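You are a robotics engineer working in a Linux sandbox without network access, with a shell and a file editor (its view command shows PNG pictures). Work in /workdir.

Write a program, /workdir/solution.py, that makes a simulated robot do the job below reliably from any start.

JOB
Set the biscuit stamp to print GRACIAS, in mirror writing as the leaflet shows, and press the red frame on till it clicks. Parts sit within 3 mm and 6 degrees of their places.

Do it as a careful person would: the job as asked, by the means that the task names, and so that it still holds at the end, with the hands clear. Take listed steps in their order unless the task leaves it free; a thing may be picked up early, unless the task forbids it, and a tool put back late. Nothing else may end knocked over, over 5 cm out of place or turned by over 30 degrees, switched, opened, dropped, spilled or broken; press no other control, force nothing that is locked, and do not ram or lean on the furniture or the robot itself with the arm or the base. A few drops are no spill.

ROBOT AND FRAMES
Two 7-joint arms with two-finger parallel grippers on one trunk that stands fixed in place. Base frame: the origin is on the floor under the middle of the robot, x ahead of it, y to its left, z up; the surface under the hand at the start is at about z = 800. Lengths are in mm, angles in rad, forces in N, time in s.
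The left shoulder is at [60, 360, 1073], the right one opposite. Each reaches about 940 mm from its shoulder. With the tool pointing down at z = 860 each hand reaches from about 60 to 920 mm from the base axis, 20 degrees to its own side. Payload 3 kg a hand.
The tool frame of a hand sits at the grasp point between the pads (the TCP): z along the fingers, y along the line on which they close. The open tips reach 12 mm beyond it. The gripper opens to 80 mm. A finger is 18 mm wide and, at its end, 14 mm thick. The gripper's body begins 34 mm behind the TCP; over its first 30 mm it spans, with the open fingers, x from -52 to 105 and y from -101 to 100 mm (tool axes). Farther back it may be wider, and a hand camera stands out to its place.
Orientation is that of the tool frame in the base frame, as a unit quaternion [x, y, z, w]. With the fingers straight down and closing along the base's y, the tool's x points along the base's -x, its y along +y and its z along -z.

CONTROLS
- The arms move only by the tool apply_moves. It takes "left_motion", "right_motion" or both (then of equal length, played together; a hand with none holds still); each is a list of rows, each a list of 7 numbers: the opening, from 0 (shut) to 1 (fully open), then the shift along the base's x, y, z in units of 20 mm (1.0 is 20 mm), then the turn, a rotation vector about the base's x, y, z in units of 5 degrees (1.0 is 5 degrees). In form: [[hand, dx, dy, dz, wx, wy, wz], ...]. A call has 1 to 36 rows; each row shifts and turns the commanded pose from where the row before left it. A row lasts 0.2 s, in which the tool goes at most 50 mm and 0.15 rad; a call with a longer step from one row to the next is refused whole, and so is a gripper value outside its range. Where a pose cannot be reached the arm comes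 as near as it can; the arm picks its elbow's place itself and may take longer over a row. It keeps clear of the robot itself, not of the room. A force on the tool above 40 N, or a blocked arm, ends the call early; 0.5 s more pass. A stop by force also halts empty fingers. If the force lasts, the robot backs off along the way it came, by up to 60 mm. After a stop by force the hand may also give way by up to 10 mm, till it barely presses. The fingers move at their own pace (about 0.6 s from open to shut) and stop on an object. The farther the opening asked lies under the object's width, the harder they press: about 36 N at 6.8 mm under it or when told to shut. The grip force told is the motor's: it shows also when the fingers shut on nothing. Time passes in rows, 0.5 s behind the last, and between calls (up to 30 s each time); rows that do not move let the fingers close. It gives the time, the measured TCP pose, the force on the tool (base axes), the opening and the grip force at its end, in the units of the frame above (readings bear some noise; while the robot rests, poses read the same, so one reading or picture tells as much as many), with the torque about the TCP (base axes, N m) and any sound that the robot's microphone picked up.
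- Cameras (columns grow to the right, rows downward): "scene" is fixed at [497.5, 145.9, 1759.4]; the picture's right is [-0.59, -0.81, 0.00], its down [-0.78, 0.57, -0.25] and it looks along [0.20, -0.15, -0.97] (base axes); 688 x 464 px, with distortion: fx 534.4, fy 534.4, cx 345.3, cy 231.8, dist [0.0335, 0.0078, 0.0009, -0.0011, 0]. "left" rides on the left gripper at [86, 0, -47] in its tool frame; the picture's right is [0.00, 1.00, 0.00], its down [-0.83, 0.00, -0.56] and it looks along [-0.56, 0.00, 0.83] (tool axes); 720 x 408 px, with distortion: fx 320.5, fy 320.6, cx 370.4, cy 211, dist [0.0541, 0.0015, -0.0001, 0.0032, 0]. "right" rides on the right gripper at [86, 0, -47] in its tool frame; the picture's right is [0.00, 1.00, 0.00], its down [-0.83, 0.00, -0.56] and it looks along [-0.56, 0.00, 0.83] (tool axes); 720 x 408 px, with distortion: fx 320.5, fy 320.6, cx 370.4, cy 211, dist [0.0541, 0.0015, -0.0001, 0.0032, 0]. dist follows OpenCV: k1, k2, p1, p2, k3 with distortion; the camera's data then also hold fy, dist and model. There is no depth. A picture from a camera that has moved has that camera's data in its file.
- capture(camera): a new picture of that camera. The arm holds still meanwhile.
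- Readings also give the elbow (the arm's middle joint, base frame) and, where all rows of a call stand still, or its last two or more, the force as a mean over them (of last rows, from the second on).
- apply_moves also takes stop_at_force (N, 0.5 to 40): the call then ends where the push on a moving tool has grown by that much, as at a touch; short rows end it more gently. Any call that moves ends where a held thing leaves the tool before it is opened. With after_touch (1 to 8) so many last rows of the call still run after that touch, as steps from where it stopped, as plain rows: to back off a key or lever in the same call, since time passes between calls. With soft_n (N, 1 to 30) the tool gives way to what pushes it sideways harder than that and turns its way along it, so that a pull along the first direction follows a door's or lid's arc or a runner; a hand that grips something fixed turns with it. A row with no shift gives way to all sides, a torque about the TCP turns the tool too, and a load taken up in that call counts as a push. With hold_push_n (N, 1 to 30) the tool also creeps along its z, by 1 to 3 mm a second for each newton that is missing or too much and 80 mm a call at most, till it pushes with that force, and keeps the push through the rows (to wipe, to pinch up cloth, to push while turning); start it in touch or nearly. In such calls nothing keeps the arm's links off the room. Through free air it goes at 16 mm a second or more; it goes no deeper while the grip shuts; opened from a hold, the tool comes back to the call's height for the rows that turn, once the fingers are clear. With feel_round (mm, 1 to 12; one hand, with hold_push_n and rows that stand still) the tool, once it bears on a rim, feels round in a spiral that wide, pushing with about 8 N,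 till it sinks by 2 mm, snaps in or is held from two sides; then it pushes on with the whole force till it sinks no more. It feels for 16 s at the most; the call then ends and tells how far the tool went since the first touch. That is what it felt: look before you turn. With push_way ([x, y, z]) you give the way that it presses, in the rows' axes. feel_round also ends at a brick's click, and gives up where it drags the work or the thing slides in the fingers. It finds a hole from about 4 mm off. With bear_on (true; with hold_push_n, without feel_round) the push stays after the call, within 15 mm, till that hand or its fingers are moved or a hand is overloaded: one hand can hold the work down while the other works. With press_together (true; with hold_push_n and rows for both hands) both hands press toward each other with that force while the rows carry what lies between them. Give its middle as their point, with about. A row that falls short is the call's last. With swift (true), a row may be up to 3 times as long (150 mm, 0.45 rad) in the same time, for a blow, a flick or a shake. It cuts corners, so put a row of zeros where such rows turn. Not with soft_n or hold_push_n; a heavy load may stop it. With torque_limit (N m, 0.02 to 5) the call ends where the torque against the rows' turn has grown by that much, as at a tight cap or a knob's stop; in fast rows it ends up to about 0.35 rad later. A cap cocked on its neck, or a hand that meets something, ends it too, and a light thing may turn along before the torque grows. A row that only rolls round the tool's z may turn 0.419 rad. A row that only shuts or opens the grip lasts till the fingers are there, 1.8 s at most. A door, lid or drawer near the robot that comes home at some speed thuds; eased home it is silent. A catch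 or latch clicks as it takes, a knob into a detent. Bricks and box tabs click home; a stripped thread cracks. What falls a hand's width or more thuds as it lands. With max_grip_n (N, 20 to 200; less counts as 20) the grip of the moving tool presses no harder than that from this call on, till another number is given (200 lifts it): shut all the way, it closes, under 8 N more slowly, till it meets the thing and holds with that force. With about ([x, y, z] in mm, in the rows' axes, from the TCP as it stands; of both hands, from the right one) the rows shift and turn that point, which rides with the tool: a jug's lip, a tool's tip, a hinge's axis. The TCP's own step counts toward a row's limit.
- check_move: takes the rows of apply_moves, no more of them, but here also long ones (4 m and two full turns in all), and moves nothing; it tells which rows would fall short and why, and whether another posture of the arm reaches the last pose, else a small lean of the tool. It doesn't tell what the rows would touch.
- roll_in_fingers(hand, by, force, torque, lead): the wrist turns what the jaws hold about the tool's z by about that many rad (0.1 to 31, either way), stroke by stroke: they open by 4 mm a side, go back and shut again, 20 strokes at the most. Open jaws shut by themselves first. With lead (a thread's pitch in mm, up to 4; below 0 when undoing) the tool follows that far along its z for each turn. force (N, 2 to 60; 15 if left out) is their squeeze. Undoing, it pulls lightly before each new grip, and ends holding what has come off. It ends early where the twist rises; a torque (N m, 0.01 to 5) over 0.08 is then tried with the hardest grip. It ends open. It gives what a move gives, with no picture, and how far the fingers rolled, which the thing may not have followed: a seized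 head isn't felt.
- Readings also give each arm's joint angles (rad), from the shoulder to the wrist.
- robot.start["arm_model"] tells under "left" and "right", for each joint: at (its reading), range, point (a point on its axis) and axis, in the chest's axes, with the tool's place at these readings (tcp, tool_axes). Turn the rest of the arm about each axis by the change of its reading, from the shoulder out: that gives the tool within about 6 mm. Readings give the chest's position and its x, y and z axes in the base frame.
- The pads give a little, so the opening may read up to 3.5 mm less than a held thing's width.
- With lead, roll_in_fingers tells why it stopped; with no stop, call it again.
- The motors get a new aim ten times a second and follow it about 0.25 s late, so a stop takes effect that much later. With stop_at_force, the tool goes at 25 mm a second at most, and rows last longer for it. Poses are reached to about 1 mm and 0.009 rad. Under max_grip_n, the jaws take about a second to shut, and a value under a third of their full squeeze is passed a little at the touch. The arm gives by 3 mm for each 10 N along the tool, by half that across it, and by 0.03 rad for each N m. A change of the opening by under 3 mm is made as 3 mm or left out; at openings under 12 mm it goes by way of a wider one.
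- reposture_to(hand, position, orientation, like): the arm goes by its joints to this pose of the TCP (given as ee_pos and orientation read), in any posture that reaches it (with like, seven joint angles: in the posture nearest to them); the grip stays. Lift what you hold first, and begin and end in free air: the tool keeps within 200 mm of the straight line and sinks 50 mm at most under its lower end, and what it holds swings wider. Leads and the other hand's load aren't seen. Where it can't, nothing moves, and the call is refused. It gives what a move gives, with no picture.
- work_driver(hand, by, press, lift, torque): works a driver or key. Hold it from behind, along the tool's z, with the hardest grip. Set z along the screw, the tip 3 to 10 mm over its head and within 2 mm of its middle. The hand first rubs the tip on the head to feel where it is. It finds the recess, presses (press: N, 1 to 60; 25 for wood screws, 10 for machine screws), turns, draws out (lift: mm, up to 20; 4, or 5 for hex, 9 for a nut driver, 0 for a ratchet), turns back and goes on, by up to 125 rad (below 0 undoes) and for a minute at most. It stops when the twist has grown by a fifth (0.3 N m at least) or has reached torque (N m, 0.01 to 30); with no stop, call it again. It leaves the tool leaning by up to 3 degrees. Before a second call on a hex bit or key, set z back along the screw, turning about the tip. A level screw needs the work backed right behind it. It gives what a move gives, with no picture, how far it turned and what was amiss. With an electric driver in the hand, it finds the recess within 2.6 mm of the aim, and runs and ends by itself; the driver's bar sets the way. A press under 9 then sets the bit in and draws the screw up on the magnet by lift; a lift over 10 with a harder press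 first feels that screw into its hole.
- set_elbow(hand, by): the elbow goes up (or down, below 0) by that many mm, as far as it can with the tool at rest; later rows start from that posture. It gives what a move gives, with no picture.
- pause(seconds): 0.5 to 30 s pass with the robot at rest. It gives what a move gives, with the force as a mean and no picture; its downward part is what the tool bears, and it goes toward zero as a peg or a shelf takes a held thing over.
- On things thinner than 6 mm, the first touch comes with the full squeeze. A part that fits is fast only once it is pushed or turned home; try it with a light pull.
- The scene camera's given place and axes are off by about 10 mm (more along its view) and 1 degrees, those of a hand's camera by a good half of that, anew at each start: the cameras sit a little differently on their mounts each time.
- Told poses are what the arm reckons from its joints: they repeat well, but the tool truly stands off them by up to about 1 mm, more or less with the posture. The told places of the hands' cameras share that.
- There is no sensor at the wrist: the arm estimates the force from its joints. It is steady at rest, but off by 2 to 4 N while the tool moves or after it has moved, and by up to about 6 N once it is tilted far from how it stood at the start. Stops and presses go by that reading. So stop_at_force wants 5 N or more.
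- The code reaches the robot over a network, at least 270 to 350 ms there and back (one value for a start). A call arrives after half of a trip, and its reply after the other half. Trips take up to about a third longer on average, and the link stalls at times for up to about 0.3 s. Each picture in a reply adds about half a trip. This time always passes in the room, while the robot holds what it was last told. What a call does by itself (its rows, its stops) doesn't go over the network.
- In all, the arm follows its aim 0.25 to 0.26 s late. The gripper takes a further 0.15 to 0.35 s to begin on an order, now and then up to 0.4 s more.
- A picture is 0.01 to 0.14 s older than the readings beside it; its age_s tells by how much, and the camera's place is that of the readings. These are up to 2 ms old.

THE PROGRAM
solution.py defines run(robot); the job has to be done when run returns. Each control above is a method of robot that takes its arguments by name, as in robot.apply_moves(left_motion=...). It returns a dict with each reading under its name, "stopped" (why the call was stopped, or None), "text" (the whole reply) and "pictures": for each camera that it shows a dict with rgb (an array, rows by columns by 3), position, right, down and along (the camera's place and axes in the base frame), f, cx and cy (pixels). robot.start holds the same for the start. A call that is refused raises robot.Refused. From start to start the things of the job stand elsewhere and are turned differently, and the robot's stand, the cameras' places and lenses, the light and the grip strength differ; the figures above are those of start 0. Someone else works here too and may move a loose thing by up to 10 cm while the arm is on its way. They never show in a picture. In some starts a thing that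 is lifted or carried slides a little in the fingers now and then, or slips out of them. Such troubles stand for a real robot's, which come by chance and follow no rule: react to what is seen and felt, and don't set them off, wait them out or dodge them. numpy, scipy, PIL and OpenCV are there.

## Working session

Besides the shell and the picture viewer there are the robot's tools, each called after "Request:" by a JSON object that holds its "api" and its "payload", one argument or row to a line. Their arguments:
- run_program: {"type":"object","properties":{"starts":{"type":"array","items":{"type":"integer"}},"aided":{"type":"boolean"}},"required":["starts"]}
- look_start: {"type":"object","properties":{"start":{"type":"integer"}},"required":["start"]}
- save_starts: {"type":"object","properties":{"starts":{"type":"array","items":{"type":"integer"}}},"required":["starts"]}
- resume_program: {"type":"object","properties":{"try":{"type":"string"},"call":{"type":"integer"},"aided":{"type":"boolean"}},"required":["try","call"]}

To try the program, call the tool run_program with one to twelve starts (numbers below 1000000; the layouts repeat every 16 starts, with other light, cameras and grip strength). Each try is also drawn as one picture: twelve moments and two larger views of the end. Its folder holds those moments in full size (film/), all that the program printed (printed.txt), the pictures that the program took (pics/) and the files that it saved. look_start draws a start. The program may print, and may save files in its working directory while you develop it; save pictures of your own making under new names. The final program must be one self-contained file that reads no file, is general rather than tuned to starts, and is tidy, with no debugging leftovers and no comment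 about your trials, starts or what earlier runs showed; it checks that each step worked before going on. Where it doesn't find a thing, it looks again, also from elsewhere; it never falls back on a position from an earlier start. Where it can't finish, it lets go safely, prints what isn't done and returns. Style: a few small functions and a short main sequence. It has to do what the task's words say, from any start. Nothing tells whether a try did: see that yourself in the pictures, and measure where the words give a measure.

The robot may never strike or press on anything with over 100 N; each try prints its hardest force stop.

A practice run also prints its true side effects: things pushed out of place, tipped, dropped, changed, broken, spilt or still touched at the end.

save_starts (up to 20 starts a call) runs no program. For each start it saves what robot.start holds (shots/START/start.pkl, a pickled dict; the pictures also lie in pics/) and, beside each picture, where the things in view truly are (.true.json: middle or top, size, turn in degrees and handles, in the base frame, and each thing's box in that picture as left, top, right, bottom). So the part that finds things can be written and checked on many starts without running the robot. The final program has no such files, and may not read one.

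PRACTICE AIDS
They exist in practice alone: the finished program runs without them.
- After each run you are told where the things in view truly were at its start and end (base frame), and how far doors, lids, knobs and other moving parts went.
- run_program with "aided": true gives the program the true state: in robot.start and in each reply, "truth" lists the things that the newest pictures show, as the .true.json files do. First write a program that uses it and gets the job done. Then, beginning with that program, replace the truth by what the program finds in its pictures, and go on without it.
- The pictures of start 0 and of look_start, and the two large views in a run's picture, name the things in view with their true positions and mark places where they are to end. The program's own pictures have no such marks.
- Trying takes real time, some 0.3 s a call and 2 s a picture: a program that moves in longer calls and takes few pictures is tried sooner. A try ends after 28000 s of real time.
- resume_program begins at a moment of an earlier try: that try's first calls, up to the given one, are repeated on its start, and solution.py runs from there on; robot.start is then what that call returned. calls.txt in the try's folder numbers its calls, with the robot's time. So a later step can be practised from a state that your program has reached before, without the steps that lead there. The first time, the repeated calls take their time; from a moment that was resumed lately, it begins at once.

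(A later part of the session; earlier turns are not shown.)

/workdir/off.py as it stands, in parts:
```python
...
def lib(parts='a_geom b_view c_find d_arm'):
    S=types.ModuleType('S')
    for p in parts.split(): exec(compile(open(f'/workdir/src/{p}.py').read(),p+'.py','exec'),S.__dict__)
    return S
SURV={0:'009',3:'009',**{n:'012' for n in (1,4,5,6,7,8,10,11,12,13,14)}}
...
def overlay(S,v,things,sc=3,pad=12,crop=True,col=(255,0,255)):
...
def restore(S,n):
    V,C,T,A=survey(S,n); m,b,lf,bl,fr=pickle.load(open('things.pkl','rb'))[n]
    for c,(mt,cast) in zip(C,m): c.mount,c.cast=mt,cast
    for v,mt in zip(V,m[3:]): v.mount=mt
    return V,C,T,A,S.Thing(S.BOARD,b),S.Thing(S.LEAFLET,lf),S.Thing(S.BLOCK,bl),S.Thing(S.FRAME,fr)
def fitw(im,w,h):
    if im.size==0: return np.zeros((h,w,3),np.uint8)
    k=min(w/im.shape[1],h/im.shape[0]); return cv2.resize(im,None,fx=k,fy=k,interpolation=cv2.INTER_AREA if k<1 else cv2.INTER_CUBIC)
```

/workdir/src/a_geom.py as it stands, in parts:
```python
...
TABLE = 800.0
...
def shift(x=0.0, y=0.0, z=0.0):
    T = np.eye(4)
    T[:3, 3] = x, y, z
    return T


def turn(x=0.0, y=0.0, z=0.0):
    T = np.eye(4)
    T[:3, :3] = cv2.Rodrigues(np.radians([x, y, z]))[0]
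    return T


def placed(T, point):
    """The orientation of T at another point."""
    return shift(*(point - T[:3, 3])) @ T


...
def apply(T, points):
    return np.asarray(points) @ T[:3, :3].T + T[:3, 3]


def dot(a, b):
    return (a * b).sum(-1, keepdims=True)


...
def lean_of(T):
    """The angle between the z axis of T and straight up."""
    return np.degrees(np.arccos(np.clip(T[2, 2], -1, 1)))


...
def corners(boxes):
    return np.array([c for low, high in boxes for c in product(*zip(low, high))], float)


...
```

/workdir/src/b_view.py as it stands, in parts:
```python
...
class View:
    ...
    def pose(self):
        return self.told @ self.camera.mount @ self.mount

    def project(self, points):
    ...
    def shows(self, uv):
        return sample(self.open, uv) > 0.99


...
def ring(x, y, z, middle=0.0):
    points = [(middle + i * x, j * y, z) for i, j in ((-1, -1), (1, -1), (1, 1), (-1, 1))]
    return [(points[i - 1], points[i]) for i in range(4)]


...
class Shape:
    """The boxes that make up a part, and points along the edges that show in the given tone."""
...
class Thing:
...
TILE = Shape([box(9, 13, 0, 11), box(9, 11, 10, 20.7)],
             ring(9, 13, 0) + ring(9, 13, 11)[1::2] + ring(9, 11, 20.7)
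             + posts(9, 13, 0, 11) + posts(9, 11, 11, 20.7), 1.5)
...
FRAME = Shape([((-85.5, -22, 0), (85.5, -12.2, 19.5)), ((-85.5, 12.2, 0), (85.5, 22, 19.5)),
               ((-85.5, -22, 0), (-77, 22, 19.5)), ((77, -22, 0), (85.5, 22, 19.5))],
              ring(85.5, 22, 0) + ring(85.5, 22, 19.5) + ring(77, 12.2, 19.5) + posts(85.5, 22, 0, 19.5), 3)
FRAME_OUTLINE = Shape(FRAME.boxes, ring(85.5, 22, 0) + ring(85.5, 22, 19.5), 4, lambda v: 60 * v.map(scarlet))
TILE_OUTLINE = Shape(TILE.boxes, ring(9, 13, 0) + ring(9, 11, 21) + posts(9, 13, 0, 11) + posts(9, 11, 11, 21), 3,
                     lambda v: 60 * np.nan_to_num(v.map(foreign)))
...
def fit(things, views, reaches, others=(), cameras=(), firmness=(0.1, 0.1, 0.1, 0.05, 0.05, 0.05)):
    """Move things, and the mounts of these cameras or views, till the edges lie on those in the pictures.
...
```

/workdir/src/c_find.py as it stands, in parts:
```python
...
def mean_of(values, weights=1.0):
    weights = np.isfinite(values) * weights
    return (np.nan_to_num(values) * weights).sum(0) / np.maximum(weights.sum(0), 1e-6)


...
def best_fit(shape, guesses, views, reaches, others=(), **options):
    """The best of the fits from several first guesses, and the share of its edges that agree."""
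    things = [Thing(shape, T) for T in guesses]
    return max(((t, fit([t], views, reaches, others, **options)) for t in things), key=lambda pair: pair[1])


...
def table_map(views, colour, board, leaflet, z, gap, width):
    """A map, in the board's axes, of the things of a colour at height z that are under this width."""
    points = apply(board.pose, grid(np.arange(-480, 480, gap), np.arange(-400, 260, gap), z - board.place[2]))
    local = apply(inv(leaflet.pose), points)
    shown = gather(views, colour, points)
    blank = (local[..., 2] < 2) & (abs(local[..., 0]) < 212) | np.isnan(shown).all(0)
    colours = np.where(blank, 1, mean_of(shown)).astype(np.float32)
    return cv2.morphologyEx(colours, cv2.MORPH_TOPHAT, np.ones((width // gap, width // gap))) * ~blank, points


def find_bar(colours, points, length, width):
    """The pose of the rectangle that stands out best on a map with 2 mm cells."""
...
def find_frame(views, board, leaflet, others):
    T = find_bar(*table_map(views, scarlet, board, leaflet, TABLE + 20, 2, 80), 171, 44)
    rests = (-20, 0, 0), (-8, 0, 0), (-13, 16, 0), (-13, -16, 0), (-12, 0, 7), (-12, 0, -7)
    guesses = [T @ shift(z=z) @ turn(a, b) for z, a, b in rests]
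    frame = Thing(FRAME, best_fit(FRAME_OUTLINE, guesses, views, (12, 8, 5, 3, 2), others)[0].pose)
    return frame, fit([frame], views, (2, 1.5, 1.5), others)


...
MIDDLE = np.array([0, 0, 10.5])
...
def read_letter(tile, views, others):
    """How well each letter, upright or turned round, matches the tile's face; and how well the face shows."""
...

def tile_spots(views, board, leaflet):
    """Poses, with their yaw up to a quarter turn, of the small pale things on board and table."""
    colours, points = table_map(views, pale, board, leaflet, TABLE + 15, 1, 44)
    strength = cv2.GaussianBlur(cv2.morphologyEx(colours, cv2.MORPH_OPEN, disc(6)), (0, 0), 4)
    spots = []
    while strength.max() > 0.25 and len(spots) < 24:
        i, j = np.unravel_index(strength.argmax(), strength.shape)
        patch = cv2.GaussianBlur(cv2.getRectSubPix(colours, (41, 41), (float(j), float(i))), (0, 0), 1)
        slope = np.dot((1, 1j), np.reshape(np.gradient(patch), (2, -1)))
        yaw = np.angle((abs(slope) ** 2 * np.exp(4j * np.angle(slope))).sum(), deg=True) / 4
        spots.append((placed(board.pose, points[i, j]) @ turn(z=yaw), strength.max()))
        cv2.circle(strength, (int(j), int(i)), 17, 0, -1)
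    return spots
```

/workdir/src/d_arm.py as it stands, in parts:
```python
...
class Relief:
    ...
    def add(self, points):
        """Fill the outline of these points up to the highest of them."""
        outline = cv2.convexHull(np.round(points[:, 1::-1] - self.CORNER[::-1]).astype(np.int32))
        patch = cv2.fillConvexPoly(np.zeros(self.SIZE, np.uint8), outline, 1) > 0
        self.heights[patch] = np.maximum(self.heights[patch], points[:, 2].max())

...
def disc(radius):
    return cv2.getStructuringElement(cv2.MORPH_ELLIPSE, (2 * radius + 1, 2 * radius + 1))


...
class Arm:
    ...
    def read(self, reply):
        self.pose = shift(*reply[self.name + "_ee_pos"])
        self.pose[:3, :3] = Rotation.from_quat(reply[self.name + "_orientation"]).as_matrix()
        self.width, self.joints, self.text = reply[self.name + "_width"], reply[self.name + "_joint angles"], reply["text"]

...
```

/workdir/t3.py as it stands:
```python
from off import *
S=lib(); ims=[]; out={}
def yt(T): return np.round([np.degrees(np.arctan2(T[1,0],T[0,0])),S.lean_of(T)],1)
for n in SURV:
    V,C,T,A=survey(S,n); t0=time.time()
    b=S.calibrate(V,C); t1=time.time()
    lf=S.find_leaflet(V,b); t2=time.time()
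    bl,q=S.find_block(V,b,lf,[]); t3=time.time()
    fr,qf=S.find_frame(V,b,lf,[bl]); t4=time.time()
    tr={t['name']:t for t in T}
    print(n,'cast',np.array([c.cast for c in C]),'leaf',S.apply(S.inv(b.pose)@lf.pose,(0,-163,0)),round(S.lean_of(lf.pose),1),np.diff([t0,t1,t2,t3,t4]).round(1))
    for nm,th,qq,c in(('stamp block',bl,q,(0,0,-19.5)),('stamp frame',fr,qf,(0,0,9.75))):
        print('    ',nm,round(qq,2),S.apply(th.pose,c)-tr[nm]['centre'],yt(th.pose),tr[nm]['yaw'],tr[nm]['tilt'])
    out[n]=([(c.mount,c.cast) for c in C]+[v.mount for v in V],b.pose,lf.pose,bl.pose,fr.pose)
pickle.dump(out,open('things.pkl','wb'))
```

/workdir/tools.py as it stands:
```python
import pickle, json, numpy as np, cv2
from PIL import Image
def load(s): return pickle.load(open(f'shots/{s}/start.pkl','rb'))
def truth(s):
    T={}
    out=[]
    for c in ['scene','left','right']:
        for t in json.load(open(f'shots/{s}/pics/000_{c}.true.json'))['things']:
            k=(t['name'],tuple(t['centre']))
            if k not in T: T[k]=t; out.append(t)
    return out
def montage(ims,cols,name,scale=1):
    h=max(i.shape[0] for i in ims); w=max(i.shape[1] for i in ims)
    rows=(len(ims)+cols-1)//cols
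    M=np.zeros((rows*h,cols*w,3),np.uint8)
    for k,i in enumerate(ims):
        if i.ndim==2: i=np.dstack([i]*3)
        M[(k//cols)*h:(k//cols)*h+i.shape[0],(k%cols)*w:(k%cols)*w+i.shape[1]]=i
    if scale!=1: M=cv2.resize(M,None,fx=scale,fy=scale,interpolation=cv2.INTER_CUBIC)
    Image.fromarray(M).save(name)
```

View /workdir/v/a.png

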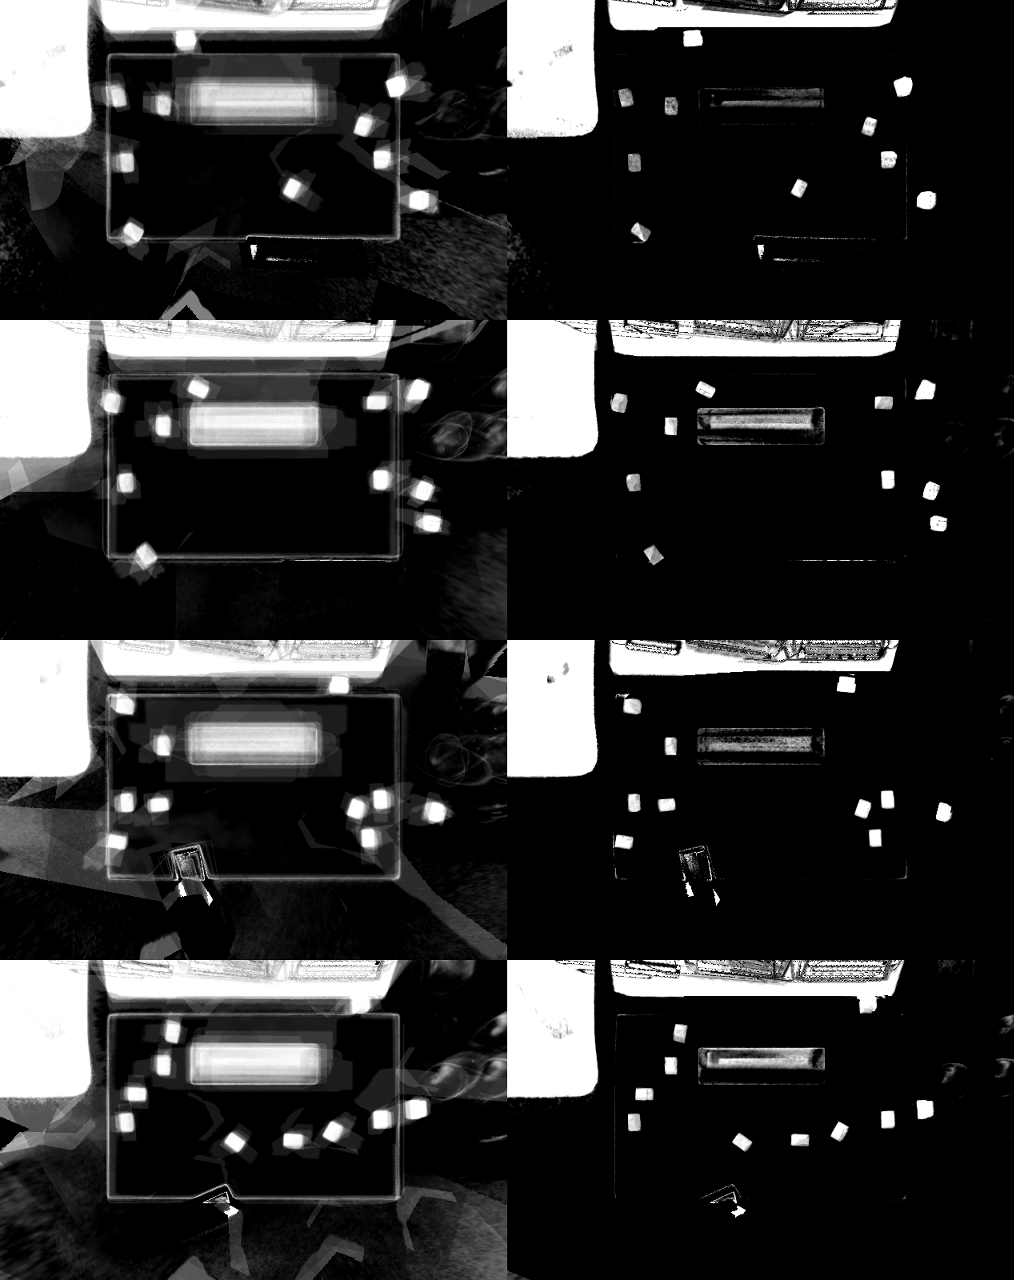

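```bash
cd /workdir && python3 - <<'E'
s=open('src/c_find.py').read()
s=s.replace('''    blank = (local[..., 2] < 2) & (abs(local[..., 0]) < 212) | np.isnan(shown).all(0)
    colours = np.where(blank, 1, mean_of(shown)).astype(np.float32)''','''    blank = (local[..., 2] < 2) & (abs(local[..., 0]) < 212) | (np.isfinite(shown).sum(0) < 2)
    colours = np.where(blank, 1, mean_of(shown, 1 / (np.nan_to_num(shown) + 0.25))).astype(np.float32)''')
s=s.replace("np.ones((width // gap, width // gap))","np.ones((width // gap + 1,) * 2)")
s=s.replace('''    frame = Thing(FRAME, best_fit(FRAME_OUTLINE, guesses, views, (12, 8, 5, 3, 2), others)[0].pose)
    return frame, fit([frame], views, (2, 1.5, 1.5), others)''','''    guesses = [best_fit(FRAME_OUTLINE, [T], views, (12, 8, 5, 3), others)[0].pose for T in guesses]
    return best_fit(FRAME, guesses, views, (4, 3, 2, 1.5, 1.5), others)''')
i=s.index('def tile_spots')
s=s[:i]+'''def tile_spots(views, board, leaflet, others):
    """Poses, with their yaw up to a quarter turn, of the small pale things on board and table."""
    colours, points = table_map(views, pale, board, leaflet, TABLE + 15, 1, 44)
    for other in others:
        colours[(abs(apply(inv(other.pose), points)) < other.shape.corners.max(0) + (2, 2, 99)).all(-1)] = 0
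    strength = cv2.GaussianBlur(cv2.morphologyEx(colours, cv2.MORPH_OPEN, disc(5)), (0, 0), 6)
    spots = []
    while strength.max() > 0.25 and len(spots) < 24:
        i, j = np.unravel_index(strength.argmax(), strength.shape)
        patch = cv2.GaussianBlur(cv2.getRectSubPix(colours, (41, 41), (float(j), float(i))), (0, 0), 1)
        slope = np.dot((1, 1j), np.reshape(np.gradient(patch), (2, -1)))
        yaw = np.angle((abs(slope) ** 2 * np.exp(4j * np.angle(slope))).sum(), deg=True) / 4
        spots.append((placed(board.pose, points[i, j]) @ turn(z=yaw), strength.max()))
        cv2.circle(strength, (int(j), int(i)), 19, 0, -1)
    return spots
'''
open('src/c_find.py','w').write(s)
E
python3 t3.py | grep -v cast | paste - - | cut -c1-200
cat > t4.py <<'E'
from off import *
S=lib(); ims=[]
for n in SURV:
    V,C,T,A,b,lf,bl,fr=restore(S,n); t0=time.time()
    sp=S.tile_spots(V,b,lf,[bl,fr]); t1=time.time()
    tt=[t for t in T if 'tile' in t['name']]; out=[]; used=set()
    for t in tt:
        d=[np.linalg.norm(P[:2,3]-t['centre'][:2]) for P,s in sp]; k=int(np.argmin(d)); used.add(k); P=sp[k][0]
        out.append('%s%s %.0f/%.0f/%.1f'%(t['name'][7],'*' if t['tilt'] else '',d[k],(np.degrees(np.arctan2(P[1,0],P[0,0]))-t['yaw']+45)%90-45,sp[k][1]))
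    print(n,' '.join(out),[(*S.apply(S.inv(b.pose),P[:3,3])[:2].round().astype(int).tolist(),round(float(s),2)) for k,(P,s) in enumerate(sp) if k not in used])
E
python3 t4.py
```

```text
     stamp block 0.8 [0.45 0.14 0.09] [-88.6   0.1] -89.0 0	     stamp frame 0.71 [-2.07 -2.09 -0.93] [37.  17.2] 37.0 17
     stamp block 0.78 [0.16 0.79 1.22] [90.6  0.3] -90.0 0	     stamp frame 0.68 [ 0.86 -0.89  0.96] [88.7 18.3] 88.0 18
     stamp block 0.9 [-0.06 -0.23  0.21] [90.5  0.2] 90.0 0	     stamp frame 0.78 [-0.89  1.61 -0.83] [131.5   6.7] 131.0 6
     stamp block 0.8 [ 0.22  1.18 -0.37] [-89.6   0.4] -90.0 0	     stamp frame 0.78 [ 0.19 -0.33 -1.27] [29.1  0.6] 29.0 0
     stamp block 0.87 [0.31 1.52 0.26] [-89.5   0.1] -90.0 0	     stamp frame 0.79 [ 0.91 -0.49 -0.53] [-85.8   0.4] 94.0 0
     stamp block 0.66 [-0.05 -0.37 -0.93] [90.7  0.2] 90.0 0	     stamp frame 0.41 [-2.51  1.62  0.72] [-91.5  12.8] 87.0 0
     stamp block 0.82 [ 0.13 -0.79  0.03] [90.1  0.2] 90.0 0	     stamp frame 0.72 [ 0.28 -0.51 -0.39] [-166.4    5.7] 14.0 6
     stamp block 0.82 [ 0.13  1.19 -0.46] [90.5  0. ] -90.0 0	     stamp frame 0.78 [-1.28 -1.49  0.18] [-64.5   7.8] -65.0 8
     stamp block 0.68 [ 0.28  1.53 -1.2 ] [-17.4   5.8] 163.0 6	     stamp frame 0.77 [-0.93  1.33 -1.44] [42.   8.8] 43.0 9
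     stamp block 0.85 [-0.61 -0.71  0.07] [97.2  0. ] -82.0 0	     stamp frame 0.83 [-0.8   0.02 -0.42] [89.5  0.3] 90.0 0
     stamp block 0.76 [-1.14  0.34  0.82] [-104.6    0.2] 76.0 0	     stamp frame 0.84 [-0.69 -0.72 -0.14] [-149.3    6.4] 31.0 6
     stamp block 0.69 [ 0.53  2.77 -0.74] [-89.1   0.3] -90.0 0	     stamp frame 0.77 [-2.79  2.5  -1.82] [-92.8   0.9] -93.0 0
     stamp block 0.6 [-0.07  1.88  0.25] [-78.5   1. ] 102.0 0	     stamp frame 0.68 [-1.02  1.93  0.39] [ 1.5 13.5] -178.0 12
0 g 3/2/0.9 r 1/0/0.8 a 3/0/0.9 c 0/0/0.8 i 3/2/0.9 a 1/-1/0.8 s 2/-1/0.8 u 1/2/0.8 e 1/-1/0.7 p 3/1/0.9 [(267, -27, 0.5), (229, -27, 0.34), (256, -10, 0.3), (208, 248, 0.29), (-132, 127, 0.29), (289, 4, 0.27)]
3 g 1/-1/0.8 r* 4/29/0.9 a 3/0/0.8 c 3/-2/0.8 i 3/-1/1.0 a 2/-2/0.7 s 5/-0/0.9 p 4/-1/0.8 e 1/-2/0.7 u 1/1/0.7 [(267, -82, 0.35), (227, 104, 0.33), (-216, 88, 0.32), (229, -82, 0.31), (-89, 146, 0.29), (213, 71, 0.28), (-111, 143, 0.25)]
1 g 1/2/0.9 r 1/1/0.8 a 3/2/0.9 c 1/-1/0.9 i 2/-1/0.9 a 1/2/0.9 s 3/3/0.9 p 2/-0/0.9 e 1/0/0.9 u 1/1/0.9 [(-468, -71, 0.73), (-480, -120, 0.7), (-272, -400, 0.64), (-253, -399, 0.63), (-449, -74, 0.62), (-461, -118, 0.58), (-234, -400, 0.57), (432, 230, 0.55), (-227, 259, 0.49), (-285, -386, 0.46), (-461, -89, 0.46), (-447, -105, 0.45), (-480, -56, 0.45), (-215, -399, 0.42)]
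4 g 3/4/0.9 r 3/-1/0.8 a 1/1/0.8 c 2/1/0.8 i* 5/-1/0.9 a 6/1/0.7 s 4/4/0.9 e 2/1/0.6 u 3/-1/0.7 p 3/1/0.8 [(-250, -400, 0.73), (-263, 259, 0.54), (245, 132, 0.45), (215, 259, 0.41), (-246, 250, 0.4), (-251, -381, 0.38), (-453, -90, 0.37), (-282, 258, 0.35), (-262, 239, 0.3), (-463, -121, 0.28), (218, 105, 0.28), (-141, 122, 0.27), (201, 68, 0.26), (-135, 85, 0.26)]
5 g 1/2/0.9 r 3/4/0.8 a 3/-2/0.9 c 2/1/0.8 i* 6/36/1.0 a 1/2/0.8 s 3/-0/0.9 e 2/2/0.8 u 2/1/0.8 p 2/2/0.9 [(-442, 36, 0.54), (252, 131, 0.41), (226, -15, 0.39), (217, 115, 0.36), (262, -4, 0.35), (186, 136, 0.33), (-423, 39, 0.32), (-441, 17, 0.28), (-406, 48, 0.28), (-146, -400, 0.27), (249, 112, 0.27), (218, 135, 0.27), (-134, 80, 0.27), (-401, 84, 0.27)]
6 g 3/0/0.8 r 1/2/0.8 a 2/1/0.9 c 3/1/0.8 i 3/-5/0.9 a 4/1/0.8 s* 4/39/0.9 p 2/-0/0.9 e 2/0/0.8 u 2/3/0.8 [(-467, -117, 0.58), (-450, -75, 0.55), (-468, -68, 0.52), (-446, -100, 0.51), (-416, 259, 0.47), (234, 101, 0.47), (-228, 259, 0.42), (-448, -119, 0.4), (-23, -398, 0.37), (-480, -53, 0.37), (-258, 236, 0.35), (-259, 255, 0.33), (-453, -56, 0.33), (-42, -400, 0.33)]
7 g 1/2/0.9 r 2/1/0.9 a* 3/21/0.8 c 2/3/0.9 i 1/0/0.9 a 2/1/0.8 s 0/-0/0.9 p 1/2/0.9 e 2/1/0.8 u 2/-1/0.8 [(-264, 259, 0.63), (-295, -400, 0.52), (-480, -65, 0.38), (-247, 250, 0.37), (-283, 258, 0.35), (-462, -73, 0.34), (-207, 135, 0.33), (-453, -115, 0.31), (260, -26, 0.31), (-450, -96, 0.3), (-469, -126, 0.28), (-225, -83, 0.27), (257, -48, 0.25)]
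8 g 1/-0/0.9 r 1/0/0.9 a* 3/43/1.0 c 3/4/0.9 i* 3/-5/0.8 a 2/1/0.9 s 0/0/0.9 e 1/2/0.9 u 2/1/0.8 p 2/1/0.9 [(436, 232, 0.43), (232, -17, 0.37), (375, 129, 0.35), (448, 87, 0.34), (228, 3, 0.34), (468, 162, 0.34), (-147, -400, 0.32), (-439, 31, 0.31), (-166, -399, 0.31), (368, 63, 0.29), (-128, -399, 0.28), (288, 53, 0.28), (-185, -400, 0.27), (278, 238, 0.27)]
10 g 2/0/0.9 r 5/-4/0.8 a* 3/2/0.9 c 3/-1/0.9 i 1/2/0.9 a 2/-1/0.8 s 3/0/0.9 e 3/0/0.8 u 3/-0/0.8 p 2/1/0.9 [(215, 38, 0.44), (-471, 33, 0.44), (-452, 32, 0.42), (253, 35, 0.34), (205, 86, 0.31), (-213, -81, 0.28), (-227, 259, 0.27), (174, 37, 0.26), (245, -90, 0.26), (-480, 50, 0.26), (207, 56, 0.25), (205, -6, 0.25)]
11 g* 1/-0/0.9 r 1/-1/0.9 a 2/-1/0.9 c 3/-1/0.8 i 1/-0/0.9 a 1/-1/0.8 s 1/-0/0.8 p 2/-1/0.9 e 2/-1/0.9 u 2/1/0.8 [(-470, -70, 0.66), (-456, -113, 0.62), (-474, -120, 0.6), (-451, -73, 0.58), (-442, -100, 0.54), (-228, 259, 0.47), (256, -25, 0.45), (-459, -91, 0.41), (280, 230, 0.36), (271, -13, 0.35), (296, 217, 0.33), (-479, -87, 0.32), (-480, -53, 0.32), (279, 207, 0.3)]
12 g 1/-5/0.9 r 3/1/0.8 a 2/1/0.9 c 2/-1/0.7 i 0/0/0.9 a 2/-2/0.8 s 0/-6/0.9 p 1/-1/0.9 e 2/0/0.7 u 3/2/0.7 [(-230, 259, 0.55), (-250, 241, 0.46), (-227, 223, 0.39), (266, -63, 0.38), (-452, -60, 0.36), (-251, 222, 0.35), (-218, 145, 0.33), (-465, -46, 0.32), (-407, -46, 0.31), (230, -72, 0.28), (-446, -41, 0.27), (-480, -58, 0.27), (-426, -47, 0.26), (4, -400, 0.26)]
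13 g 2/1/0.9 r 3/-3/0.8 a 1/-1/0.9 c 6/3/0.8 i 3/4/0.9 a* 6/-14/0.8 s 2/-0/0.9 p 3/-0/0.9 e 3/1/0.9 u 3/3/0.8 [(-463, -71, 0.77), (-465, -120, 0.69), (-445, -78, 0.69), (-480, -62, 0.67), (-450, -108, 0.63), (-479, -82, 0.57), (-480, -108, 0.53), (-459, -91, 0.52), (278, 234, 0.46), (-480, -132, 0.45), (-436, -95, 0.43), (-448, -59, 0.4), (297, 235, 0.35), (-229, 259, 0.32)]
14 g 2/-4/0.8 r 3/1/0.9 a 1/1/0.8 c 2/-1/0.8 i 1/-1/0.8 a 3/-2/0.8 s 3/1/0.9 e 3/3/0.8 u 2/2/0.8 p 2/-2/0.9 [(-261, 259, 0.68), (-280, 258, 0.65), (-299, 259, 0.59), (-235, 259, 0.57), (-260, 240, 0.47), (-228, 241, 0.43), (225, 74, 0.35), (-279, 239, 0.32), (-204, -11, 0.29), (-123, 150, 0.29), (257, 95, 0.27), (-39, -400, 0.27), (-59, -400, 0.27), (-113, 114, 0.26)]
```

```bash
cd /workdir && cat > t4.py <<'E'
from off import *
S=lib(); ims=[]
F2=S.Shape(S.FRAME.boxes, S.ring(85.5,22,0)+S.ring(85.5,22,19.5)+S.ring(77,12.2,19.5),4,S.FRAME_OUTLINE.tone)
for n in SURV:
    V,C,T,A,b,lf,bl,fr=restore(S,n); t0=time.time()
    tr=[t for t in T if t['name']=='stamp frame'][0]
    P=S.find_bar(*S.table_map(V,S.scarlet,b,lf,820,2,80),171,44)
    out=[]
    rests = (-20, 0, 0), (-8, 0, 0), (-13, 16, 0), (-13, -16, 0), (-12, 0, 7), (-12, 0, -7)
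    G=[P@S.shift(z=z)@S.turn(a,c) for z,a,c in rests]
    for sh,re in((S.FRAME_OUTLINE,(6,4,3)),(F2,(10,6,4,3)),(S.FRAME,(5,))):
        g=[S.best_fit(sh,[X],V,re)[0].pose for X in G]
        res=[S.best_fit(S.FRAME,[X],V,(4,3,2,1.5,1.5),[bl]) for X in g]
        qs=np.array([r[1] for r in res]); out.append('%.2f x%d t%.0f'%(qs.max(),(qs>qs.max()-.02).sum(),S.lean_of(res[qs.argmax()][0].pose)))
    print(n,(P[:2,3]-tr['centre'][:2]).round(),round((np.degrees(np.arctan2(P[1,0],P[0,0]))-tr['yaw']+90)%180-90),tr['tilt'],out)
E
python3 t4.py
```

```text
0 [-1. -5.] 0 17 ['0.70 x2 t17', '0.71 x3 t17', '0.70 x1 t17']
3 [ 2. -1.] 0 18 ['0.68 x3 t18', '0.68 x3 t18', '0.69 x2 t18']
1 [-1.  3.] 1 6 ['0.78 x3 t7', '0.78 x4 t7', '0.77 x3 t7']
4 [-1. -2.] -1 0 ['0.78 x5 t1', '0.78 x6 t1', '0.78 x4 t1']
5 [3. 1.] -1 0 ['0.79 x4 t0', '0.79 x4 t0', '0.79 x2 t0']
6 [-5.  1.] 1 0 ['0.78 x1 t1', '0.78 x1 t1', '0.78 x1 t1']
7 [ 0. -0.] 1 6 ['0.72 x2 t6', '0.72 x4 t6', '0.72 x3 t6']
8 [-2. -1.] 0 8 ['0.78 x3 t8', '0.78 x4 t8', '0.78 x5 t8']
10 [-2.  1.] -2 9 ['0.77 x2 t9', '0.77 x4 t9', '0.77 x2 t9']
11 [1. 0.] 3 0 ['0.83 x4 t0', '0.83 x5 t0', '0.83 x2 t0']
12 [ 0. -1.] 2 6 ['0.84 x3 t6', '0.84 x3 t6', '0.84 x2 t6']
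13 [-6.  2.] 1 0 ['0.77 x3 t1', '0.77 x3 t1', '0.77 x2 t1']
14 [-1.  2.] 1 12 ['0.68 x3 t14', '0.68 x3 t14', '0.68 x3 t14']
```

```bash
cd /workdir && python3 - <<'E'
s=open('src/b_view.py').read()
i=s.index('FRAME_OUTLINE ='); j=s.index('TILE_OUTLINE =')
s=s[:i]+s[j:]
open('src/b_view.py','w').write(s)
s=open('src/c_find.py').read()
s=s.replace('''    guesses = [T @ shift(z=z) @ turn(a, b) for z, a, b in rests]
    guesses = [best_fit(FRAME_OUTLINE, [T], views, (12, 8, 5, 3), others)[0].pose for T in guesses]
    return best_fit(FRAME, guesses, views, (4, 3, 2, 1.5, 1.5), others)''','''    guesses = [T @ shift(0, y, z) @ turn(a, b) for y, (z, a, b) in product((-4, 0, 4), rests)]
    return best_fit(FRAME, guesses, views, (5, 4, 3, 2, 1.5, 1.5), others)''')
i=s.index('    spots = []\n')
s=s[:i]+'''    spots = []
    for i, j in np.argwhere((strength > 0.45) & (strength == cv2.dilate(strength, disc(13)))):
        patch = cv2.GaussianBlur(cv2.getRectSubPix(colours, (41, 41), (float(j), float(i))), (0, 0), 1)
        slope = np.dot((1, 1j), np.reshape(np.gradient(patch), (2, -1)))
        yaw = np.angle((abs(slope) ** 2 * np.exp(4j * np.angle(slope))).sum(), deg=True) / 4
        spots.append(placed(board.pose, points[i, j]) @ turn(z=yaw))
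    return spots


def resting(T, point, height):
    """A tile turned like T, with its middle over the point and its lowest corner at this height."""
    middle, lowest = T[:3, :3] @ MIDDLE, (TILE.corners @ T[2, :3]).min()
    return placed(T, np.r_[point[:2] - middle[:2], height - lowest])


def surface(board, point):
    return TABLE + 12 * (abs(apply(inv(board.pose), point)[:2]) < (220, 140)).all()
'''
open('src/c_find.py','w').write(s)
E
python3 t3.py | grep -v cast | grep frame | awk '{printf "%s ", $3}'; echo
cat > t4.py <<'E'
from off import *
import sys
S=lib(); ims=[]
for n in SURV:
    V,C,T,A,b,lf,bl,fr=restore(S,n); t0=time.time()
    sp=S.tile_spots(V,b,lf,[bl,fr]); tt=[t for t in T if 'tile' in t['name']]; out=[]
    for P in sp:
        d=[np.linalg.norm(P[:2,3]-t['centre'][:2]) for t in tt]; t=tt[int(np.argmin(d))] if min(d)<10 else None
        G=[S.resting(P@S.turn(z=y),P[:3,3],S.surface(b,P[:3,3])) for y in (0,90)]
        th,q=S.best_fit(S.TILE,G,V,(4,3,2,1.5),[bl,fr,lf,b])
        sc,w=S.read_letter(th,V,[bl,fr,lf]); 
        best={}
        for (l,way),v in sc.items(): best[l]=max(best.get(l,-1),v)
        r=sorted(best,key=best.get)[::-1]
        nm=(t['name'][7]+('*' if t['tilt'] else '')) if t else '-'
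        out.append('%s:%s q%.2f %.2f/%.2f'%(nm,r[0] if r[0].lower()==nm[0] else '!'+r[0],q,best[r[0]],best[r[1]]))
    print(n,round(time.time()-t0,1),' | '.join(out))
E
python3 t4.py
```

```text
0.71 0.68 0.78 0.78 0.79 0.78 0.72 0.78 0.78 0.84 0.84 0.77 0.68 
0 1.7 u:U q0.83 0.91/0.59 | e:E q0.82 0.90/0.60 | c:C q0.77 0.90/0.65 | r:R q0.80 0.91/0.78 | a:A q0.76 0.91/0.29 | s:S q0.78 0.93/0.61 | i:I q0.88 0.92/0.41 | p:P q0.80 0.91/0.70 | g:G q0.87 0.84/0.66 | a:A q0.81 0.89/0.32
3 1.5 a:A q0.77 0.91/0.24 | u:U q0.71 0.88/0.52 | c:C q0.69 0.91/0.60 | e:E q0.73 0.90/0.58 | r*:!E q0.53 0.10/0.06 | g:G q0.70 0.86/0.65 | a:A q0.78 0.93/0.28 | p:P q0.62 0.26/0.15 | s:S q0.72 0.35/0.24 | i:I q0.73 0.90/0.37
1 2.1 -:!A q0.48 0.36/0.19 | -:!U q0.41 0.19/0.09 | -:!E q0.42 0.00/0.00 | -:!E q0.95 0.00/0.00 | u:U q0.76 0.91/0.60 | c:C q0.77 0.91/0.63 | e:E q0.76 0.90/0.59 | a:A q0.81 0.91/0.27 | r:R q0.76 0.82/0.72 | g:G q0.83 0.86/0.68 | a:A q0.81 0.91/0.29 | p:P q0.78 0.91/0.70 | s:S q0.81 0.84/0.55 | i:I q0.80 0.91/0.37 | -:!U q0.46 0.18/0.11
4 1.9 -:!P q0.18 0.21/0.18 | -:!E q0.45 0.00/0.00 | u:U q0.74 0.91/0.58 | a:!U q0.47 0.40/0.25 | e:E q0.69 0.89/0.57 | r:R q0.68 0.87/0.74 | c:C q0.69 0.89/0.58 | a:A q0.75 0.90/0.24 | p:P q0.71 0.89/0.70 | g:!I q0.48 0.26/0.24 | i*:!P q0.52 0.35/0.35 | s:S q0.66 0.68/0.43
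5 1.9 -:!U q0.14 0.32/0.32 | u:U q0.85 0.94/0.59 | e:E q0.81 0.92/0.60 | c:C q0.78 0.93/0.68 | r:R q0.82 0.90/0.78 | a:A q0.81 0.94/0.28 | g:G q0.82 0.85/0.66 | s:S q0.69 0.83/0.58 | p:P q0.86 0.92/0.70 | i*:!E q0.62 0.18/0.13 | a:A q0.87 0.91/0.32
6 2.0 -:!P q0.56 0.25/0.23 | -:!P q0.43 0.39/0.23 | -:!P q0.27 0.41/0.22 | a:A q0.69 0.91/0.25 | u:U q0.70 0.92/0.59 | c:C q0.80 0.92/0.65 | e:E q0.64 0.89/0.56 | r:R q0.79 0.91/0.78 | g:G q0.81 0.87/0.67 | p:P q0.78 0.93/0.73 | s*:!P q0.57 0.15/0.14 | a:A q0.69 0.88/0.30 | i:I q0.79 0.91/0.32
7 2.0 -:!E q0.33 0.00/0.00 | -:!E q0.54 0.14/0.07 | a:A q0.78 0.92/0.28 | c:C q0.87 0.87/0.61 | u:U q0.72 0.91/0.58 | r:R q0.65 0.90/0.77 | e:E q0.75 0.93/0.60 | a*:!E q0.53 0.06/0.03 | i:I q0.80 0.88/0.41 | s:S q0.75 0.91/0.64 | p:P q0.81 0.91/0.72 | g:G q0.83 0.80/0.62
8 2.0 u:U q0.75 0.93/0.59 | a:A q0.73 0.94/0.25 | e:E q0.69 0.93/0.60 | c:C q0.72 0.90/0.62 | r:R q0.75 0.90/0.78 | s:S q0.78 0.92/0.60 | g:G q0.78 0.84/0.69 | i*:!E q0.46 0.27/0.21 | p:P q0.84 0.91/0.69 | a*:!E q0.55 0.04/-0.01
10 1.9 r:R q0.79 0.89/0.77 | u:U q0.73 0.92/0.58 | c:C q0.70 0.91/0.62 | e:E q0.70 0.91/0.59 | a:A q0.68 0.92/0.28 | g:G q0.75 0.67/0.53 | p:P q0.77 0.86/0.63 | i:I q0.73 0.93/0.37 | a*:!I q0.56 0.34/0.26 | s:S q0.79 0.80/0.54
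11 1.8 -:!P q0.42 0.38/0.26 | -:!C q0.45 0.33/0.27 | -:!E q0.95 0.00/0.00 | u:U q0.80 0.92/0.58 | c:!E q0.42 0.21/0.20 | e:E q0.76 0.91/0.58 | a:A q0.77 0.90/0.28 | r:R q0.78 0.88/0.77 | s:S q0.78 0.91/0.62 | a:A q0.80 0.93/0.27 | p:P q0.79 0.92/0.72 | g*:!E q0.57 0.03/0.01 | i:I q0.81 0.92/0.34
12 1.6 -:!P q0.37 0.40/0.33 | -:!E q0.67 0.00/0.00 | a:A q0.76 0.84/0.25 | c:C q0.76 0.92/0.65 | u:U q0.79 0.92/0.57 | e:E q0.69 0.92/0.59 | r:R q0.71 0.80/0.70 | i:I q0.68 0.91/0.34 | a:A q0.73 0.92/0.28 | p:P q0.73 0.91/0.69 | s:S q0.74 0.86/0.56 | g:G q0.74 0.83/0.63
13 1.6 -:!A q0.58 0.38/0.21 | -:!P q0.60 0.43/0.20 | u:U q0.67 0.92/0.57 | r:R q0.58 0.87/0.74 | c:C q0.68 0.86/0.56 | a*:!E q0.52 0.18/0.06 | e:E q0.77 0.91/0.58 | a:A q0.63 0.92/0.28 | g:G q0.68 0.85/0.67 | s:S q0.77 0.91/0.60 | p:P q0.71 0.92/0.72 | i:I q0.79 0.93/0.36 | -:!E q0.36 0.29/0.21
14 1.6 -:!P q0.30 0.37/0.20 | u:U q0.62 0.87/0.53 | a:A q0.62 0.89/0.26 | e:E q0.62 0.87/0.56 | r:R q0.73 0.85/0.75 | c:C q0.67 0.81/0.54 | i:I q0.62 0.76/0.42 | a:A q0.63 0.81/0.30 | g:G q0.64 0.77/0.61 | p:P q0.59 0.87/0.65 | s:S q0.55 0.57/0.39
```

```bash
cd /workdir && rm -f v/a.png && cat > t4.py <<'E'
from off import *
import sys
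from itertools import product
S=lib(); ims=[]
for n,names in ((3,'rps'),(4,'agi'),(5,'i'),(6,'s'),(7,'a'),(8,'ai'),(10,'a'),(11,'gc'),(13,'a')):
    V,C,T,A,b,lf,bl,fr=restore(S,n)
    sp=S.tile_spots(V,b,lf,[bl,fr]); tt=[t for t in T if 'tile' in t['name']]; out=[]
    for P in sp:
        d=[np.linalg.norm(P[:2,3]-t['centre'][:2]) for t in tt]; t=tt[int(np.argmin(d))] if min(d)<10 else None
        if not t or t['name'][7] not in names: continue
        if t['name'][7]=='a' and not t['tilt'] and not (n==4 and min(d)>4): continue
        t0=time.time(); res=[]
        hs={S.surface(b,P[:3,3]+(dx,dy,0)) for dx in(-14,14) for dy in(-14,14)}
        for (k,rest),y,h in product(((0,S.turn()),(1,S.turn(y=90)),(2,S.turn(90)),(3,S.turn(180))),range(0,360,30),hs):
            if k in(0,3) and y>=180: continue
            th,q=S.best_fit(S.TILE,[S.resting(P@S.turn(z=y)@rest,P[:3,3],h)],V,(5,4,3,2,1.5),[bl,fr,lf,b]); res.append((q,k,th))
        res.sort(key=lambda r:-r[0]); keep=[]
        for r in res:
            if all(r[2].pose[:3,2]@o[2].pose[:3,2]<.95 or abs(r[2].pose[:3,0]@o[2].pose[:3,0])<.95 for o in keep): keep.append(r)
        s=''
        for q,k,th in keep[:3]:
            sc,w=S.read_letter(th,V,[bl,fr,lf]); key=max(sc,key=sc.get)
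            s+=' | q%.2f up%s %s%.2f w%.1f'%(q,th.pose[2,:3].round(1),key[0],sc[key],w)
        print(n,t['name'][7],t['tilt'],round(time.time()-t0,1),(S.apply(keep[0][2].pose,(0,0,11.7))-t['centre']).round(),s)
        if t['tilt']:
            vs=sorted([v for v in V if v.shows(v.project(P[None,:3,3]))[0]],key=lambda v:np.linalg.norm(v.pose[:3,3]-P[:3,3]))[:5]
            row=[fitw(overlay(S,v,[keep[0][2]],5,pad=5),130,130) for v in vs]; ims+=row+[row[0]*0]*(5-len(row))
montage(ims,10,'v/a.png')
E
python3 t4.py
```

```text
3 r 90 1.7 [-1.  1.  1.]  | q0.72 up[-1. -0.  0.] G0.00 w0.0 | q0.52 up[ 0.1 -0.1  1. ] E0.10 w2.9 | q0.52 up[ 0.1  0.  -1. ] G0.00 w0.0
3 p 0 1.5 [ 2. -1.  1.]  | q0.63 up[-0.2 -0.   1. ] P0.26 w3.0 | q0.58 up[-1.  -0.1 -0. ] G0.00 w0.0 | q0.55 up[0.1 1.  0.1] G0.00 w0.0
3 s 0 3.1 [ 3. -0.  0.]  | q0.72 up[-0.2 -0.   1. ] S0.35 w2.1 | q0.60 up[-1.  -0.1 -0.1] G0.00 w0.0 | q0.57 up[-0.1  0.  -1. ] G0.00 w0.0
4 a 0 1.5 [ 1.  2. -4.]  | q0.54 up[-1.  -0.1 -0.1] G0.00 w0.0 | q0.50 up[-0.1 -0.  -1. ] G0.00 w0.0 | q0.47 up[-1.   0.1  0.1] G0.00 w0.0
4 g 0 3.2 [2. 2. 1.]  | q0.81 up[ 0. -0.  1.] G0.83 w3.4 | q0.67 up[-0.   1.   0.1] P0.21 w1.7 | q0.62 up[ 0.   1.  -0.1] G0.00 w0.0
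4 i 33 2.4 [ 4.  2. -4.]  | q0.58 up[0.3 1.  0. ] G0.00 w0.0 | q0.58 up[-0.2  1.   0. ] P0.30 w1.0 | q0.57 up[ 0.2  0.1 -1. ] G0.00 w0.0
5 i 90 3.0 [ 2.  1. -1.]  | q0.89 up[-1.  0. -0.] I0.56 w0.7 | q0.65 up[-1.  0. -0.] G0.00 w0.0 | q0.62 up[ 0.1 -0.1  1. ] E0.18 w1.9
6 s 90 1.4 [-3.  0. -1.]  | q0.84 up[-1.  0.  0.] G0.00 w0.0 | q0.66 up[-1.  -0.1 -0. ] E0.34 w0.7 | q0.62 up[ 0.1  0.  -1. ] G0.00 w0.0
7 a 90 3.3 [ 1. -0. -0.]  | q0.79 up[-1. -0. -0.] A0.39 w0.2 | q0.59 up[ 0.1  0.  -1. ] G0.00 w0.0 | q0.56 up[-1.  0.  0.] E0.52 w1.5
8 i 90 3.5 [ 1.  2. -1.]  | q0.80 up[-0.  1. -0.] G0.00 w0.0 | q0.58 up[ 0. -0. -1.] G0.00 w0.0 | q0.57 up[-0.   1.   0.2] P0.42 w1.4
8 a 90 1.5 [ 2. -0. -0.]  | q0.87 up[-1. -0.  0.] G0.00 w0.0 | q0.61 up[ 0.1 -0.  -1. ] G0.00 w0.0 | q0.57 up[-1.   0.2 -0. ] E0.33 w1.2
10 a 33 3.0 [-2.  2. -3.]  | q0.57 up[-0.   1.   0.1] P0.31 w1.5 | q0.55 up[ 0. -0.  1.] I0.34 w2.9 | q0.55 up[ 0.1  0.1 -1. ] G0.00 w0.0
11 c 0 3.3 [-2.  2.  0.]  | q0.72 up[ 0. -0.  1.] C0.90 w4.0 | q0.58 up[ 0.   0.1 -1. ] G0.00 w0.0 | q0.57 up[ 0.   1.  -0.2] I0.23 w0.2
11 g 90 1.5 [ 1.  1. -0.]  | q0.82 up[0. 1. 0.] G0.00 w0.0 | q0.63 up[-0.   1.   0.1] P0.27 w0.7 | q0.58 up[0.  0.1 1. ] E0.18 w2.7
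13 a 90 2.6 [ 3. -2. -0.]  | q0.76 up[-1.  0.  0.] G0.00 w0.0 | q0.61 up[-1. -0.  0.] E0.47 w0.8 | q0.57 up[ 0.1 -0.  -1. ] G0.00 w0.0
```

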